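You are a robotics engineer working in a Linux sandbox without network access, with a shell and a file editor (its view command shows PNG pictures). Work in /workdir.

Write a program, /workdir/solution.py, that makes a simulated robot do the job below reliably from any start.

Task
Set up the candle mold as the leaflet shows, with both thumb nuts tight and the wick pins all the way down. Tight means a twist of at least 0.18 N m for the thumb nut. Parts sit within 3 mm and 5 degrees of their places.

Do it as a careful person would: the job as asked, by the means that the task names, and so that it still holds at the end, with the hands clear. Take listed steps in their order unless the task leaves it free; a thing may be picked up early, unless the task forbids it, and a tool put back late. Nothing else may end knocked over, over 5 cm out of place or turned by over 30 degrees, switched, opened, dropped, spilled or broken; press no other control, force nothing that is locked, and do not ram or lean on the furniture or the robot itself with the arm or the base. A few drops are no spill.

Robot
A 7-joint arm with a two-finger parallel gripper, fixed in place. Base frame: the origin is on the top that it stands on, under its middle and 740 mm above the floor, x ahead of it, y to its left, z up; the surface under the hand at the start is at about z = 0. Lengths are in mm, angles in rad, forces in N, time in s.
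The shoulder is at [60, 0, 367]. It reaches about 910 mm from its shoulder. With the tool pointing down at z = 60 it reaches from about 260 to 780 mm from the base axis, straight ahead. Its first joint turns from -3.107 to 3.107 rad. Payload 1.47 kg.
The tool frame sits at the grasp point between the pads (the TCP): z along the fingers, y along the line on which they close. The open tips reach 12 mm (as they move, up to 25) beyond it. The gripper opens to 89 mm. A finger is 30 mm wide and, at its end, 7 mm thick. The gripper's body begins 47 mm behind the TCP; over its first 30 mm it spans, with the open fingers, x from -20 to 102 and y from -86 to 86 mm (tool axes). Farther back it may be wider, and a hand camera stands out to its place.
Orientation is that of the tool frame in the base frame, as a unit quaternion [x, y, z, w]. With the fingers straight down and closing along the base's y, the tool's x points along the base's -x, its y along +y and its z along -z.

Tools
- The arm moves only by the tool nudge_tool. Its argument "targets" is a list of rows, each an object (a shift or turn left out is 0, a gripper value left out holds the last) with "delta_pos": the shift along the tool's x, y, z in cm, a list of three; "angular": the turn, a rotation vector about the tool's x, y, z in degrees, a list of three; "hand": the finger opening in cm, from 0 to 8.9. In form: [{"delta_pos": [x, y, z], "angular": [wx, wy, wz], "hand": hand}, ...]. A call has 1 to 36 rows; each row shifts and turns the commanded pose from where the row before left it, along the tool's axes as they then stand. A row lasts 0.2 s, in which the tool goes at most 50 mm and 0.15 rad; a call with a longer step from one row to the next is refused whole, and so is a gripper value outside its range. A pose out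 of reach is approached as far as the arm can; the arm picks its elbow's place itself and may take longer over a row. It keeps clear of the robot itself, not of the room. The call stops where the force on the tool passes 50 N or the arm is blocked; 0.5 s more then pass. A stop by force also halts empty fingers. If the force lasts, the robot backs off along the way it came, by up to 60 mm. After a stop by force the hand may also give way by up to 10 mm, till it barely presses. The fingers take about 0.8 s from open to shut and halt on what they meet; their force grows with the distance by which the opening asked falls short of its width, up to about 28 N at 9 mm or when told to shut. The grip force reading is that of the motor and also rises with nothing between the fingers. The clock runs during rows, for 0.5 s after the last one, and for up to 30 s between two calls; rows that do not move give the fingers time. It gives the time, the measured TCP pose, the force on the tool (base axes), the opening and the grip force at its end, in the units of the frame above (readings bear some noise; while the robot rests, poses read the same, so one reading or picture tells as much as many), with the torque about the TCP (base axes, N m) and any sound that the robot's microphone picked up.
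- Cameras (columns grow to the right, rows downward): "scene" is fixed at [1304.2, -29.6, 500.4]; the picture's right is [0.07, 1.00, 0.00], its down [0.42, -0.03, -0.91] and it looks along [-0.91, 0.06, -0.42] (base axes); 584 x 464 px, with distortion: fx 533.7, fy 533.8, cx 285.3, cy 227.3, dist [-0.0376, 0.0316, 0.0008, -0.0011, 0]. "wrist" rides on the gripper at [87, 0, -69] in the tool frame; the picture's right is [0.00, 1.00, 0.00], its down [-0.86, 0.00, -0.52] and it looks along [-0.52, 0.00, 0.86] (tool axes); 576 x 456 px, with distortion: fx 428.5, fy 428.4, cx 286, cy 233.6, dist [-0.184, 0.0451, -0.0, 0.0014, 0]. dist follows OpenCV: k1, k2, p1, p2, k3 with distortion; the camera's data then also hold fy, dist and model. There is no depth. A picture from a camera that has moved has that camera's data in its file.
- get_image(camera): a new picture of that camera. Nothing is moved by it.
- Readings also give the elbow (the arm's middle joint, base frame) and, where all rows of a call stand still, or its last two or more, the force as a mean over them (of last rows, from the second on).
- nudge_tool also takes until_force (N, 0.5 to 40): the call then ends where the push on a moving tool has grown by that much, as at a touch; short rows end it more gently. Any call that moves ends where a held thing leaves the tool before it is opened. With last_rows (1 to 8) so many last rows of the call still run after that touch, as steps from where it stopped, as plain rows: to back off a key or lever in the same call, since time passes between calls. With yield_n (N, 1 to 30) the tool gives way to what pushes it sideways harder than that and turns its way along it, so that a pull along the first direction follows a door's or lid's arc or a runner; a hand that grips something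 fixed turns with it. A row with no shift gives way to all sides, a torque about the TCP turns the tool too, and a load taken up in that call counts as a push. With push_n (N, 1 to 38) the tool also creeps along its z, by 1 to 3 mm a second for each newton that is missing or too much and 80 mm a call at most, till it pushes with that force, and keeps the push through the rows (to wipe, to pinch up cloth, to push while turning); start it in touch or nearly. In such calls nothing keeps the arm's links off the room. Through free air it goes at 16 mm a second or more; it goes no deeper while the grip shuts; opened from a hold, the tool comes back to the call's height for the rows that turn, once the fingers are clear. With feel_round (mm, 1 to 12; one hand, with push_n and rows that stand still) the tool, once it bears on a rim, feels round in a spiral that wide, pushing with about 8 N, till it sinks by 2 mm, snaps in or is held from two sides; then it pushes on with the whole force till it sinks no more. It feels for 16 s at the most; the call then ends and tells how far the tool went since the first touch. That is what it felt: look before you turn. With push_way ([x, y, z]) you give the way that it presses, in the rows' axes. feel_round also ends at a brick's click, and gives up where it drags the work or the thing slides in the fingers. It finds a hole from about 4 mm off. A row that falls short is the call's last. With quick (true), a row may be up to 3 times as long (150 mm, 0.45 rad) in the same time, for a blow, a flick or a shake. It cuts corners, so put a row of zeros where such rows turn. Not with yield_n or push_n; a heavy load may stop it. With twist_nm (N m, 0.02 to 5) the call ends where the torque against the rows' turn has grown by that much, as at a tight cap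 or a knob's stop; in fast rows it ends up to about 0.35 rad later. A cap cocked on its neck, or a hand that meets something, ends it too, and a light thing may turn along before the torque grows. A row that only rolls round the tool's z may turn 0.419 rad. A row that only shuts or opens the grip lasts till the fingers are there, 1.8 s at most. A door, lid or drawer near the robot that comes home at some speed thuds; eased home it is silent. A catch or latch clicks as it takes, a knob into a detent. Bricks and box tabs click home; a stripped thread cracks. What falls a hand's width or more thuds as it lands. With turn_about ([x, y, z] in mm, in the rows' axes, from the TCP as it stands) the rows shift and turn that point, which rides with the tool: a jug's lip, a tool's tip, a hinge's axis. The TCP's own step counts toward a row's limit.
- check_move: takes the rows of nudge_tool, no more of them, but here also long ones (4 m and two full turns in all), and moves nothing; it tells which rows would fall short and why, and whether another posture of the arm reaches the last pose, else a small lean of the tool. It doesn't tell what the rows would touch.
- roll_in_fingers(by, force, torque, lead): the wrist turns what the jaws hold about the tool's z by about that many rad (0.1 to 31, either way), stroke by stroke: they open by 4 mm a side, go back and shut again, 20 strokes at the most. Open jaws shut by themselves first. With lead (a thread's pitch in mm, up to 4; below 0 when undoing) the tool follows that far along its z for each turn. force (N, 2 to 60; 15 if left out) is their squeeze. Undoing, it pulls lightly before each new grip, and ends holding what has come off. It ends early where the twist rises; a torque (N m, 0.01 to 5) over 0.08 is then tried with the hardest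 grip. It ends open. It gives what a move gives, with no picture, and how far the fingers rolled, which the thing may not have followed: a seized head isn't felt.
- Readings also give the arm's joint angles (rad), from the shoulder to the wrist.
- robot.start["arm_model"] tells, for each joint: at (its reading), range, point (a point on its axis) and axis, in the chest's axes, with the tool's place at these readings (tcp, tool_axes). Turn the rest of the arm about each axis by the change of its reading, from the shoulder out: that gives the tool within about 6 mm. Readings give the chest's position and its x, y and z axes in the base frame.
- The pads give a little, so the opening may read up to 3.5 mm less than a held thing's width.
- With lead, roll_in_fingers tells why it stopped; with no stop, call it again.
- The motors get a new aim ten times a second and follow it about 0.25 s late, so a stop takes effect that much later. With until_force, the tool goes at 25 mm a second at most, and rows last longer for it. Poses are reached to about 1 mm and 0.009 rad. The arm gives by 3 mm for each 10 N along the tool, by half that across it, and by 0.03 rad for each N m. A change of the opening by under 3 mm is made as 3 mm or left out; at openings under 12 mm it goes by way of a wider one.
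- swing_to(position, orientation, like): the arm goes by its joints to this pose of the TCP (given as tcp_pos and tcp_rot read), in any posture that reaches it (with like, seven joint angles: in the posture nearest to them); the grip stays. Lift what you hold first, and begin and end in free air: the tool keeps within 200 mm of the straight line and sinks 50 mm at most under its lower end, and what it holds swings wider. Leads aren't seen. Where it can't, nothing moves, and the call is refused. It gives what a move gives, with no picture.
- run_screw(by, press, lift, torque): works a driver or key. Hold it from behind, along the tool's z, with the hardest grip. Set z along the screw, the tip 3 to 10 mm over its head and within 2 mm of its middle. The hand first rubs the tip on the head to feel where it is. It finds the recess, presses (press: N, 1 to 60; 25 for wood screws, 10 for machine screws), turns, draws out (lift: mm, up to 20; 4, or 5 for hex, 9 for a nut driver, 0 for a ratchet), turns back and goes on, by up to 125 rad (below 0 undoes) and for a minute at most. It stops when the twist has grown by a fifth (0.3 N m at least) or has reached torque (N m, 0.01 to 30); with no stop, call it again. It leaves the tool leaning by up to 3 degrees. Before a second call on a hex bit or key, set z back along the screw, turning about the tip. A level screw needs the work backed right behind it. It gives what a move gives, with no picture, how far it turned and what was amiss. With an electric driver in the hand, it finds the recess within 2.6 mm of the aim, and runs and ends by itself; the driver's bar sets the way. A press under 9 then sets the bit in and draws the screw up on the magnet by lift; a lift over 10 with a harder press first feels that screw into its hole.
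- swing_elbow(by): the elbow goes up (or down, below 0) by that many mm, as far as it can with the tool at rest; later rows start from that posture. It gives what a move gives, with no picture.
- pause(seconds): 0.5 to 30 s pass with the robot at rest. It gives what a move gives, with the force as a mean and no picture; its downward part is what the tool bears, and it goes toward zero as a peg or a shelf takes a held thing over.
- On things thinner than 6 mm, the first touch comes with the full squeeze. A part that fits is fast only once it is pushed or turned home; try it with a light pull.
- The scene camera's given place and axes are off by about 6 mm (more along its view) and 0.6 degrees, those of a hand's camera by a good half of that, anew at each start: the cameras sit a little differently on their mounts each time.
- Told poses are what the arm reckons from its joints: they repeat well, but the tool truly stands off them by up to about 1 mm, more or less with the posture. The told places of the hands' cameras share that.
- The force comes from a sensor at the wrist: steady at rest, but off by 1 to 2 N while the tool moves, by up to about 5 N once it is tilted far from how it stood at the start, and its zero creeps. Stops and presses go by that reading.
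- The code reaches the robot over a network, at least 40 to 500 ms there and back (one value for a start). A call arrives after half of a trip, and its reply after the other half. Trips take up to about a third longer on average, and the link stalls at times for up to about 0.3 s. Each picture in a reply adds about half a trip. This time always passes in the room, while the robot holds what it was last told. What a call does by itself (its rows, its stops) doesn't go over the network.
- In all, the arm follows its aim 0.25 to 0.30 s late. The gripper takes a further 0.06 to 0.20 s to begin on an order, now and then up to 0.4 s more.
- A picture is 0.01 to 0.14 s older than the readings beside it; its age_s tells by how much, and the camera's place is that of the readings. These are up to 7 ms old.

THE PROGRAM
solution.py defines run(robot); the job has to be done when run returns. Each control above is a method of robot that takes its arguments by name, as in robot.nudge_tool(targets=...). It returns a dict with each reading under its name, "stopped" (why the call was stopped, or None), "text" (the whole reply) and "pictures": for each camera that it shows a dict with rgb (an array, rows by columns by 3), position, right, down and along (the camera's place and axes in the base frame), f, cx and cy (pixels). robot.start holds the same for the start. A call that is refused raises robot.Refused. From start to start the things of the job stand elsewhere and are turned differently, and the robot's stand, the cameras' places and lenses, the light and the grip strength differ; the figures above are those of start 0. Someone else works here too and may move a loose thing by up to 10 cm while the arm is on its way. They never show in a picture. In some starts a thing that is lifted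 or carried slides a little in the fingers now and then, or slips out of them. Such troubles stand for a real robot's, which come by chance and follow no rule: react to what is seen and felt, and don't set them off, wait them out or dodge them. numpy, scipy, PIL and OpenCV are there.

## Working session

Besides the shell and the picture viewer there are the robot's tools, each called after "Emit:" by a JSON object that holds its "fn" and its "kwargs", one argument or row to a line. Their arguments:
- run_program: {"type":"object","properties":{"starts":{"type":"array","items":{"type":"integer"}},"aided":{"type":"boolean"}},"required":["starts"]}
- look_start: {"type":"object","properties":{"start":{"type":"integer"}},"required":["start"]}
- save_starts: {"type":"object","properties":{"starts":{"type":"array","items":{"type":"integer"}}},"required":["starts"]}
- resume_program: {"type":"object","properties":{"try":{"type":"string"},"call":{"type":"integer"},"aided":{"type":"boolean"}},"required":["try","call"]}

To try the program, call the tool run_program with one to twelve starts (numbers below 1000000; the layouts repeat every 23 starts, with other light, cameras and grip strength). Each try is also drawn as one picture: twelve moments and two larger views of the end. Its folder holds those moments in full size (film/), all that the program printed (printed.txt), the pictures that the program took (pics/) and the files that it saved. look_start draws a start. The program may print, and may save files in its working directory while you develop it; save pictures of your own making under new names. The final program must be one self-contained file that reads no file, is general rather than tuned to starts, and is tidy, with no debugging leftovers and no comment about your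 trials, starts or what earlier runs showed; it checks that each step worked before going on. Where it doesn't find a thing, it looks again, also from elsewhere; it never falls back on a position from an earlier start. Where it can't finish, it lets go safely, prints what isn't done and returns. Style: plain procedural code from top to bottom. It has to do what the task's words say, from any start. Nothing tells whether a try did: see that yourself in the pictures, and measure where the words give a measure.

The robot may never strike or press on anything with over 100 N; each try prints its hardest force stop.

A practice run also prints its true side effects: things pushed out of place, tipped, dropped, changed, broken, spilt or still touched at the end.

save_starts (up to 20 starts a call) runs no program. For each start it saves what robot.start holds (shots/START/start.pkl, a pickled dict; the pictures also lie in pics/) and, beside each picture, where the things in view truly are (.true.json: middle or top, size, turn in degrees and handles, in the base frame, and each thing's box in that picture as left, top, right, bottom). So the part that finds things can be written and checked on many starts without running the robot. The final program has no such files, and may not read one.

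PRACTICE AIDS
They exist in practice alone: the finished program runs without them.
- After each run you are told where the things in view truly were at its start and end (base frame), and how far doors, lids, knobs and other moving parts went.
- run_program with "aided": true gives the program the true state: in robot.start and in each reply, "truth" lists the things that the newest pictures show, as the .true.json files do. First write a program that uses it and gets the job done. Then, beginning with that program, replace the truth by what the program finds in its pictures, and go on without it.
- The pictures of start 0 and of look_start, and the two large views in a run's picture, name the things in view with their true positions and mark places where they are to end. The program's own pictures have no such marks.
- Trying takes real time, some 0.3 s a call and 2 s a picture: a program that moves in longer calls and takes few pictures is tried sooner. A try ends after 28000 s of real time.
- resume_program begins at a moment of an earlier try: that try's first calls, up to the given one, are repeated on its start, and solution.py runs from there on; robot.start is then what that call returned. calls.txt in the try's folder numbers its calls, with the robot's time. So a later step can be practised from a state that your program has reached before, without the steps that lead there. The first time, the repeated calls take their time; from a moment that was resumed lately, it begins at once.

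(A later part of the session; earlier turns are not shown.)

```bash
cd /workdir; for s in 3 21 0; do echo; echo "=== $s"; sed -n '/== 6/,$p' runs/030_start$s/trace.txt | grep -v "check every\|  seen\|in hand\|close look 1\|plan .* inf$" | cut -c1-190 | uniq | head -75; done
```

```text
=== 3
[144] == 6 t 227.90
[144]   plan first nut 0.66 tilt -0.00 0.00 at [ 0.    0.   12.32] rolls 0.45 -0.12
[152]   regrip 26.80 0.31
[155]   regrip 26.40 -0.31
[159]   gripped 24.80 moved [ 0.09 -0.24  0.23] fit 0.90
[161] ## fetched first nut 0
[180]   found first nut [396.87 392.46] -0.00
[180] ## no shove
[181] ## placed first nut plate wall [335.78 393.69   0.  ] told [([215.0, 267.0, 8.0], 0), ([396.0, 393.0, 8.0], 0)]
[194]   found first nut [397.   392.32] -5.94
[194]   plan first nut 0.61 tilt -0.00 0.00 at [ 0.    0.   12.32] rolls -0.08 -0.12
[202]   regrip 26.40 0.20
[205]   regrip 26.80 -0.20
[209]   gripped 24.80 moved [ 0.28 -0.45  0.39] fit 0.94
[211] ## fetched first nut 1
[230]   found first nut [190.05 360.45] -0.00
[237] ## placed first nut plate wall [251.58 360.92   0.  ] told [([215.0, 267.0, 8.0], 0), ([238.0, 360.0, 8.0], 0)]
[250]   found first nut [238.56 359.41] -7.45
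[250]   plan first nut 2.65 tilt 0.00 0.00 at [ 9.    0.   12.32] rolls -1.88 -0.03
[259]   gripped 24.80 moved [1.03 0.55 0.36] fit 0.85
[267]   put down 0.44 tilt 0.00 roll -0.04 at [ 73.52 350.74  15.  ] [0. 0. 1.] [1.508, 0.45, 0.012, 2.601, -0.044, 0.087, -0.007]
[270]   plan first nut 0.60 tilt 0.00 0.00 at [ 0.    0.   12.32] rolls -0.03 -0.12
[279]   gripped 24.80 moved [ 0.02 -0.02  0.03] fit 0.81
[281] ## fetched first nut 2
[300]   found first nut [219.7  484.84] 0.14
[307] ## placed first nut plate wall [252.15 458.24   0.  ] told [([215.0, 267.0, 8.0], 0), ([238.0, 484.0, 8.0], 180)]
[320]   hint first nut [238.97 484.29   9.04] 0.58
[327]   close look 2 first nut [238.97 484.29  13.5 ] 0.39 [228.08 492.17  27.32] [ 0.84 -0.   -0.54]
[330]   close look 3 first nut [238.97 484.29  13.5 ] 0.42 [239.94 483.1   11.82] [-0.35  0.94 -0.03]
[330]   hint first nut [364.84 128.67  20.46] 0.56
[338]   close look 2 first nut [364.84 128.67  13.5 ] 0.33 [323.19  93.61  16.4 ] [ 0.99 -0.08 -0.08]
[341]   close look 3 first nut [364.84 128.67  13.5 ] 0.31 [316.92  93.7   12.88] [ 0.47 -0.88  0.01]
[359]   found first nut [239.77 483.94] -19.21
[359]   plan first nut 2.27 tilt -0.00 0.00 at [ 9.    0.   12.32] rolls -1.84 0.11
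[374]   gripped 24.80 moved [ -0.07   1.1  -14.79] fit 0.74
[377] !! a swing was stopped: the held thing left the tool; the commanded pose is now the measured one
[392]   hint first nut [367.96  50.91  13.06] 0.69
[399]   close look 2 first nut [367.96  50.91  13.5 ] 0.27 [322.66  78.46  52.88] [ 0.91 -0.42 -0.08]
[402]   close look 3 first nut [367.96  50.91  13.5 ] 0.20 [321.42  75.05  54.18] [-0.9   0.43  0.08]
[402]   hint first nut [364.28 128.69  20.09] 0.55
[409]   close look 2 first nut [364.28 128.69  13.5 ] 0.41 [318.56 172.86  38.43] [0.69 0.72 0.01]
[412]   close look 3 first nut [364.28 128.69  13.5 ] 0.29 [316.62 160.27   8.03] [0.35 0.64 0.69]
[430]   hint first nut [345.99 176.18   6.63] 0.55
[437]   close look 2 first nut [345.99 176.18  13.5 ] 0.36 [338.68 154.05  27.07] [ 0.9  -0.   -0.44]
[440]   close look 3 first nut [345.99 176.18  13.5 ] 0.39 [338.83 154.7   28.63] [ 0.88  0.   -0.47]
[452]   hint first nut [268.39 160.62  20.56] 0.56
[460]   close look 2 first nut [268.39 160.62  13.5 ] 0.48 [307.35 179.02  34.52] [ 0.93 -0.    0.37]
[464]   close look 3 first nut [268.39 160.62  13.5 ] 0.48 [312.41 183.74  21.63] [0.93 0.   0.38]
[476]   hint first nut [449.05 148.15  14.55] 0.66
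[483]   close look 2 first nut [449.05 148.15  13.5 ] 0.00
[486]   close look 3 first nut [449.05 148.15  13.5 ] 0.00
[486]   hint first nut [435.43  19.73  14.41] 0.65
[493]   close look 2 first nut [435.43  19.73  13.5 ] 0.00
[496]   close look 3 first nut [435.43  19.73  13.5 ] 0.00
[496]   hint first nut [424.01  90.77  25.81] 0.64
[503]   close look 2 first nut [424.01  90.77  13.5 ] 0.00
[506]   close look 3 first nut [424.01  90.77  13.5 ] 0.00
[506]   hint first nut [335.47  68.47  18.68] 0.55
[513]   close look 2 first nut [335.47  68.47  13.5 ] 0.33 [317.49 117.06  15.45] [ 0.89  0.45 -0.01]
[516]   close look 3 first nut [335.47  68.47  13.5 ] 0.31 [286.73  93.45  40.2 ] [ 0.11 -0.99 -0.04]
[516] !! the first nut was not found
[530]   hint first nut [288.92  95.39  13.29] 0.60
[537]   close look 2 first nut [288.92  95.39  13.5 ] 0.41 [305.43 147.17  14.87] [ 1.   -0.01  0.05]
[541]   close look 3 first nut [288.92  95.39  13.5 ] 0.31 [307.06  79.16  43.65] [ 0.92 -0.   -0.39]
[541]   hint first nut [294.58 159.84  14.85] 0.58
[549]   close look 2 first nut [294.58 159.84  13.5 ] 0.36 [308.33 176.69  42.63] [ 0.98 -0.    0.2 ]
[553]   close look 3 first nut [294.58 159.84  13.5 ] 0.41 [300.59 113.31  28.21] [ 0.98 -0.01  0.22]
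[595]   hint first nut [435.26  20.95  18.17] 0.67
[602]   close look 2 first nut [435.26  20.95  13.5 ] 0.00
[605]   close look 3 first nut [435.26  20.95  13.5 ] 0.00
[605]   hint first nut [434.03 150.91  19.36] 0.63
[612]   close look 2 first nut [434.03 150.91  13.5 ] 0.00
[615]   close look 3 first nut [434.03 150.91  13.5 ] 0.00
[615] !! the first nut was not found
[659]   hint first nut [319.2  112.44   1.18] 0.55

=== 21
[136] == 6 t 228.60
[136]   plan first nut 0.74 tilt -0.00 0.00 at [ 0.    0.   12.32] rolls 1.06 0.06
[145]   gripped 24.80 moved [ 0.47 -0.84  0.34] fit 0.79
[147] ## fetched first nut 0
[166]   found first nut [340.42 139.37] 6.24
[173] ## placed first nut plate wall [340.86 199.86   0.  ] told [([344.0, 187.0, 8.0], 0), ([621.0, 376.0, 8.0], 0)]
[187]   found first nut [341.66 186.51] 6.50
[187]   plan first nut 2.48 tilt -0.00 0.00 at [ 9.    0.   12.32] rolls 2.02 -0.05
[196]   gripped 25.20 moved [-0.59  0.01  0.23] fit 0.84
[204]   put down -0.01 tilt 0.01 roll -0.05 at [398.87  72.07  15.  ] [0. 0. 1.] [0.276, 0.449, -0.028, 2.609, 0.169, 0.079, -0.182]
[207]   plan first nut 0.59 tilt 0.00 0.00 at [ 0.    0.   12.32] rolls -0.06 0.06
[216]   gripped 24.80 moved [-0.25 -0.16  0.23] fit 0.90
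[218] ## fetched first nut 1
[239]   found first nut [308.48 334.84] 0.00
[239] ## no shove
[240] ## placed first nut plate wall [278.62 283.63   0.  ] told [([310.0, 336.0, 8.0], 0), ([621.0, 376.0, 8.0], 0)]
[253]   found first nut [308.41 334.92] 0.00
[253]   plan first nut 0.61 tilt -0.00 0.00 at [ 0.    0.   12.32] rolls 0.15 0.06
[262]   gripped 24.80 moved [ 0.19 -0.06  0.13] fit 0.93
[264] ## fetched first nut 2
[284]   found first nut [703.76 201.23] 0.00
[291] ## placed first nut block wall [703.81 263.18   0.  ] told [([706.0, 250.0, 8.0], 0), ([621.0, 376.0, 8.0], 0)]
[304]   found first nut [704.05 249.56] -1.85
[304]   plan first nut 2.55 tilt -0.15 -0.15 at [11.77  0.   14.28] rolls 1.96 0.08
[313]   gripped 24.80 moved [-0.31 -0.36 -0.09] fit 0.89
[321]   put down 0.28 tilt -0.15 roll 0.08 at [648.96  47.98  15.  ] [0. 0. 1.] [0.07, 1.0, 0.007, 1.391, 0.012, 0.899, 0.065]
[324]   plan first nut 0.60 tilt 0.00 0.00 at [ 0.    0.   12.32] rolls 0.08 0.06
[333]   gripped 24.80 moved [-0.06 -0.35  0.33] fit 0.88
[335] !! a move was stopped: stopped in row 4: the held thing left the tool; the commanded pose is now the measured one
[350]   hint first nut [604.3   10.32  12.2 ] 0.83
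[357]   close look 2 first nut [604.3   10.32  13.5 ] 0.73 [603.59  11.87  12.88] [ 0.77  0.64 -0.  ]
[357]   plan first nut 4.13 tilt -0.55 1.03 at [-17.5   -0.09   6.71] rolls -0.65 -1.57
[364]   gripped fallen 24.80 [ 0.4   0.31 -1.21] [0.272, 1.143, -0.197, 1.162, -0.098, 1.325, -0.497]
[368] !! a swing was stopped: the held thing left the tool; the commanded pose is now the measured one
[383]   hint first nut [714.   330.01  14.54] 0.62
[390]   close look 2 first nut [714.   330.01  13.5 ] 0.31 [684.81 305.23  58.66] [-0.01  0.85 -0.52]
[393]   close look 3 first nut [714.   330.01  13.5 ] 0.37 [679.22 310.31  49.8 ] [ 0.  -1.   0.1]
[393]   hint first nut [798.2  269.29   2.95] 0.60
[400]   close look 2 first nut [798.2  269.29  13.5 ] 0.38 [770.26 259.57  39.24] [-1.    0.04 -0.01]
[403]   close look 3 first nut [798.2  269.29  13.5 ] 0.28 [762.74 270.21  55.05] [ 0.01 -1.    0.01]
[433]   hint first nut [621.52 402.41  14.4 ] 0.59
[440]   close look 2 first nut [621.52 402.41  13.5 ] 0.43 [618.5  376.45   9.74] [ 0.4  -0.5   0.77]
[443]   close look 3 first nut [621.52 402.41  13.5 ] 0.48 [619.54 377.52   8.98] [-0.06 -0.79  0.61]
[455]   hint first nut [805.17 215.23  13.07] 0.56
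[462]   close look 2 first nut [805.17 215.23  13.5 ] 0.31 [777.09 264.6   14.92] [-0.49  0.82  0.3 ]
[465]   close look 3 first nut [805.17 215.23  13.5 ] 0.27 [778.25 262.96   7.75] [0.04 0.98 0.2 ]
[465] !! the first nut was not found
[479]   hint first nut [800.19 273.54   2.66] 0.58
[486]   close look 2 first nut [800.19 273.54  13.5 ] 0.31 [770.25 257.6   33.95] [-0.79  0.55  0.28]
[489]   close look 3 first nut [800.19 273.54  13.5 ] 0.28 [769.12 260.21  48.31] [0.84 0.54 0.05]
[489]   hint first nut [717.25 327.74  17.82] 0.57
[496]   close look 2 first nut [717.25 327.74  13.5 ] 0.37 [674.33 310.34  27.53] [ 0.01 -0.89  0.46]
[499]   close look 3 first nut [717.25 327.74  13.5 ] 0.37 [754.76 310.63  50.34] [-0.   -1.    0.09]
[499]   hint first nut [780.67 324.47   7.94] 0.57
[506]   close look 2 first nut [780.67 324.47  13.5 ] 0.30 [748.26 314.39  56.49] [-0.65 -0.76 -0.  ]
[509]   close look 3 first nut [780.67 324.47  13.5 ] 0.32 [741.48 281.06  57.37] [0.8  0.6  0.02]
[539]   hint first nut [623.63 403.02  14.94] 0.61
[546]   close look 2 first nut [623.63 403.02  13.5 ] 0.48 [618.44 376.31  10.38] [ 0.44 -0.45  0.78]
[549]   close look 3 first nut [623.63 403.02  13.5 ] 0.51 [619.44 377.39   9.3 ] [-0.08 -0.76  0.64]
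[549]   hint first nut [612.42 313.39  11.16] 0.56
[556]   close look 2 first nut [612.42 313.39  13.5 ] 0.31 [614.68 304.07  50.4 ] [ 0.99 -0.01  0.13]
[559]   close look 3 first nut [612.42 313.39  13.5 ] 0.37 [657.32 276.45  34.64] [-0.95 -0.32  0.02]
[571]   hint first nut [807.78 215.03   7.69] 0.55
[578]   close look 2 first nut [807.78 215.03  13.5 ] 0.34 [776.87 265.96  10.15] [-0.07  0.81  0.58]
[581]   close look 3 first nut [807.78 215.03  13.5 ] 0.31 [773.84 263.63  17.4 ] [-0.24  0.95  0.2 ]
[581] !! the first nut was not found
[582] ## FAILED first nut 3
[582]   plan first pin 1.82 tilt -0.00 0.00 at [0.   0.   2.99] rolls 0.01 0.09
[591]   gripped 15.90 moved [-0.14 -0.62 -0.02] fit 0.71
[593] ## fetched first pin 0
[612]   hint first pin [340.54 339.26 -10.23] 0.93
[619]   close look 2 first pin [340.54 339.26   8.  ] 0.68 [337.53 348.76   9.42] [0.99 0.12 0.06]
[619] ## no shove
[620] ## placed first pin plate wall [300.93 283.71   0.  ] told [([300.0, 345.0, 6.0], 86), ([699.0, 284.0, 59.0], 3), ([752.0, 284.0, 59.0], 1)]
[633]   hint first pin [340.82 337.84 -13.57] 0.94

=== 0
[122] == 6 t 213.70
[122]   plan first nut 1.45 tilt -0.00 0.00 at [ 0.    0.   12.32] rolls 0.60 0.07
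[131]   gripped 24.80 moved [ 0.09 -1.29  0.25] fit 0.67
[133] ## fetched first nut 0
[152]   found first nut [734.93  48.73] 0.00
[159] ## placed first nut block wall [733.88 112.17   0.  ] told [([764.0, -38.0, 8.0], 0), ([737.0, 100.0, 8.0], 0)]
[172]   found first nut [736.51  99.66] -0.12
[172]   plan first nut 2.53 tilt -0.15 -0.15 at [11.77  0.   14.28] rolls 1.70 0.04
[181]   gripped 24.80 moved [-0.73 -0.61  0.12] fit 0.86
[189]   put down 0.03 tilt -0.15 roll 0.04 at [ 624.66 -127.87   15.  ] [0. 0. 1.] [-0.223, 0.958, 0.0, 1.471, 0.002, 0.862, 0.038]
[192]   plan first nut 1.37 tilt 0.00 0.00 at [ 0.    0.   12.32] rolls 0.04 0.07
[201]   gripped 24.80 moved [-0.49 -0.85  0.12] fit 0.80
[203] ## fetched first nut 1
[222]   hint first nut [774.34 179.29  16.23] 0.71
[229]   close look 2 first nut [774.34 179.29  13.5 ] 0.37 [731.74 180.88  28.51] [ 0.03 -0.9   0.44]
[232]   close look 3 first nut [774.34 179.29  13.5 ] 0.34 [807.03 160.23  51.92] [-0.01 -0.99  0.1 ]
[232]   hint first nut [843.56 174.26  19.04] 0.59
[239]   close look 2 first nut [843.56 174.26  13.5 ] 0.31 [813.44 179.31  38.92] [-0.84 -0.54 -0.05]
[242]   close look 3 first nut [843.56 174.26  13.5 ] 0.28 [818.05 206.16   4.39] [-0.14 -0.63  0.76]
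[242]   hint first nut [713.15 175.38  19.14] 0.57
[249]   close look 2 first nut [713.15 175.38  13.5 ] 0.38 [730.44 180.05  22.55] [-0.12 -0.87  0.48]
[252]   close look 3 first nut [713.15 175.38  13.5 ] 0.36 [736.76 162.85  49.38] [ 0.   -1.    0.07]
[252]   hint first nut [850.49 118.19   0.48] 0.56
[259]   close look 2 first nut [850.49 118.19  13.5 ] 0.32 [818.05 101.97  43.33] [-0.94  0.33  0.01]
[262]   close look 3 first nut [850.49 118.19  13.5 ] 0.29 [821.09  96.76  36.62] [0.91 0.41 0.04]
[280]   hint first nut [550.19 -27.69   8.43] 0.88
[287]   close look 2 first nut [550.19 -27.69  13.5 ] 0.87 [550.81 -30.22  13.17] [-0.4  -0.92  0.  ]
[294] ## placed first nut plate wall [559.41  50.1    0.  ] told [([764.0, -38.0, 8.0], 0), ([551.0, 37.0, 13.0], 90)]
[307]   hint first nut [549.07  28.23   6.08] 0.75
[314]   close look 2 first nut [549.07  28.23  13.5 ] 0.47 [550.1   31.39  13.09] [-0.02  1.    0.01]
[317]   close look 3 first nut [549.07  28.23  13.5 ] 0.78 [550.32  36.5   12.97] [-0. -1. -0.]
[317]   plan first nut 4.76 tilt 1.15 -0.42 at [-12.25   0.02  11.47] rolls -1.53 0.06
[325]   gripped fallen 24.80 [ 0.49 -0.57  0.46] [-0.572, 1.063, 0.237, 1.681, 0.878, 1.199, -2.649]
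[329]   arc 1.15 -1.53 to -0.42 0.06 410.05 453.84
[332]   slid? [ 3.08  1.17 -1.97] [ -0.95 -15.76  -0.02] 0.91
[336]   put down 0.46 tilt -0.41 roll 0.06 at [449.64 -77.95  15.  ] [0. 0. 1.] [-0.342, 0.688, 0.134, 2.014, -0.091, 0.859, 0.115]
[339]   plan first nut 1.37 tilt 0.00 0.00 at [ 0.    0.   12.32] rolls 0.06 0.07
[348]   gripped 24.80 moved [-0.75 -1.06  0.17] fit 0.76
[350] ## fetched first nut 2
[369]   found first nut [751.88  48.1 ] -0.00
[376] ## placed first nut block wall [755.38 112.18   0.  ] told [([764.0, -38.0, 8.0], 0), ([750.0, 100.0, 8.0], 0)]
[389]   found first nut [749.74  99.42] 5.26
[389]   plan first nut 3.05 tilt -0.15 -0.15 at [11.77  0.   14.28] rolls 1.61 0.04
[398]   gripped 24.80 moved [-0.42 -0.97  0.12] fit 0.88
[406]   put down 0.15 tilt -0.15 roll 0.04 at [ 624.66 -127.87   15.  ] [0. 0. 1.] [-0.222, 0.963, -0.002, 1.463, 0.003, 0.867, 0.038]
[409]   plan first nut 1.37 tilt 0.00 0.00 at [ 0.    0.   12.32] rolls 0.04 0.07
[418]   gripped 24.80 moved [-0.47 -0.58  0.17] fit 0.75
[420] ## fetched first nut 3
[426]   put down 0.17 tilt 0.00 roll 0.04 at [ 624.66 -127.87   15.  ] [0. 0. 1.] [-0.209, 0.85, -0.01, 1.723, 0.014, 0.567, 0.033]
[429]   plan first pin 1.81 tilt 0.00 0.00 at [0.   0.   2.99] rolls 0.01 -0.03
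[438]   gripped 15.60 moved [-1.2  -0.91 -0.08] fit 0.61
[440] ## fetched first pin 0
[459]   hint first pin [546.11 -10.32  -5.35] 0.97
[466]   close look 2 first pin [546.11 -10.32   8.  ] 0.72 [547.97 -11.54   8.81] [ 0.99  0.17 -0.01]
[473] ## placed first pin plate wall [549.7   50.09   0.  ] told [([509.0, 43.0, 8.0], 90), ([749.0, 134.0, 59.0], 3), ([802.0, 134.0, 59.0], 1)]
[486]   hint first pin [547.12  42.79   1.93] 0.88
[493]   close look 2 first pin [547.12  42.79   8.  ] 0.45 [544.92  48.81  -4.68] [ 0.87  0.23 -0.43]
[493]   drag plan first pin inf [  7.83 -59.49   0.  ]
[493] !! there is no room to get at the first pin
[507]   hint first pin [545.41  35.21  -8.18] 0.92
[514]   close look 2 first pin [545.41  35.21   8.  ] 0.47 [545.31  48.61  -3.55] [ 0.97  0.11 -0.2 ]
[514]   drag plan first pin inf [  7.83 -59.49   0.  ]
[514] !! there is no room to get at the first pin
[528]   hint first pin [543.65  32.24 -17.02] 0.93
[535]   close look 2 first pin [543.65  32.24   8.  ] 0.46 [553.88  33.1   22.89] [ 1.    0.   -0.01]
[535]   drag plan first pin 0.59 [ -7.83 -59.49   0.  ] tilt 0.00 roll 1.38
[539]   drag touch -4.25 None
[540]   dragged [ -5.98 -59.3  -30.85] None [0.4, 0.9, 3.1]
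[554]   hint first pin [546.07  44.21  -4.63] 0.90
[561]   close look 2 first pin [546.07  44.21   8.  ] 0.43 [555.26  30.46  27.32] [ 1.   -0.01 -0.02]
[561]   drag plan first pin 0.47 [  7.83 -59.49   0.  ] tilt 0.00 roll 1.11
[565]   drag touch -5.48 None
[566]   dragged [  8.94 -59.66 -27.08] None [0.3, -0.3, 0.9]
[580]   hint first pin [543.04  31.55 -19.5 ] 0.93
[587]   close look 2 first pin [543.04  31.55   8.  ] 0.45 [545.39  49.12  -4.12] [ 0.97  0.12 -0.21]
```

```bash
cd /workdir && ls && ls runs | tail -20 && wc -l src/*.py && cat build.sh
```

```text
__pycache__
build.sh
dev
exp
fallback_final_022.py
pics
runs
shots
solution.py
src
start0
view
027_start106
028_start106
029_start115
029_start116
029_start118
029_start119
029_start120
029_start121
029_start122
029_start123
029_start124
029_start125
029_start126
029_start129
030_start0
030_start12
030_start21
030_start3
030_start6
030_start8
  220 src/a_head.py
  420 src/b_vision.py
  180 src/c_motion.py
  389 src/d_world.py
  456 src/e_steps.py
   59 src/y_run.py
   78 src/z_dev.py
 1802 total
#!/bin/bash
# ./build.sh [final | JOB.pkl [EXPERIMENT.py]]
cd /workdir
if [ "$1" = final ]; then cat src/[a-y]_*.py | grep -v '^ *trace(' | grep -v '^ *checkpoint(' > solution.py
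else
  cat src/[a-z]_*.py > solution.py
  [ -n "$1" ] && echo "_RESUME = '$(base64 -w0 $1)'" >> solution.py
  [ -n "$2" ] && cat $2 >> solution.py
fi
python3 -m py_compile solution.py && wc -l solution.py
```

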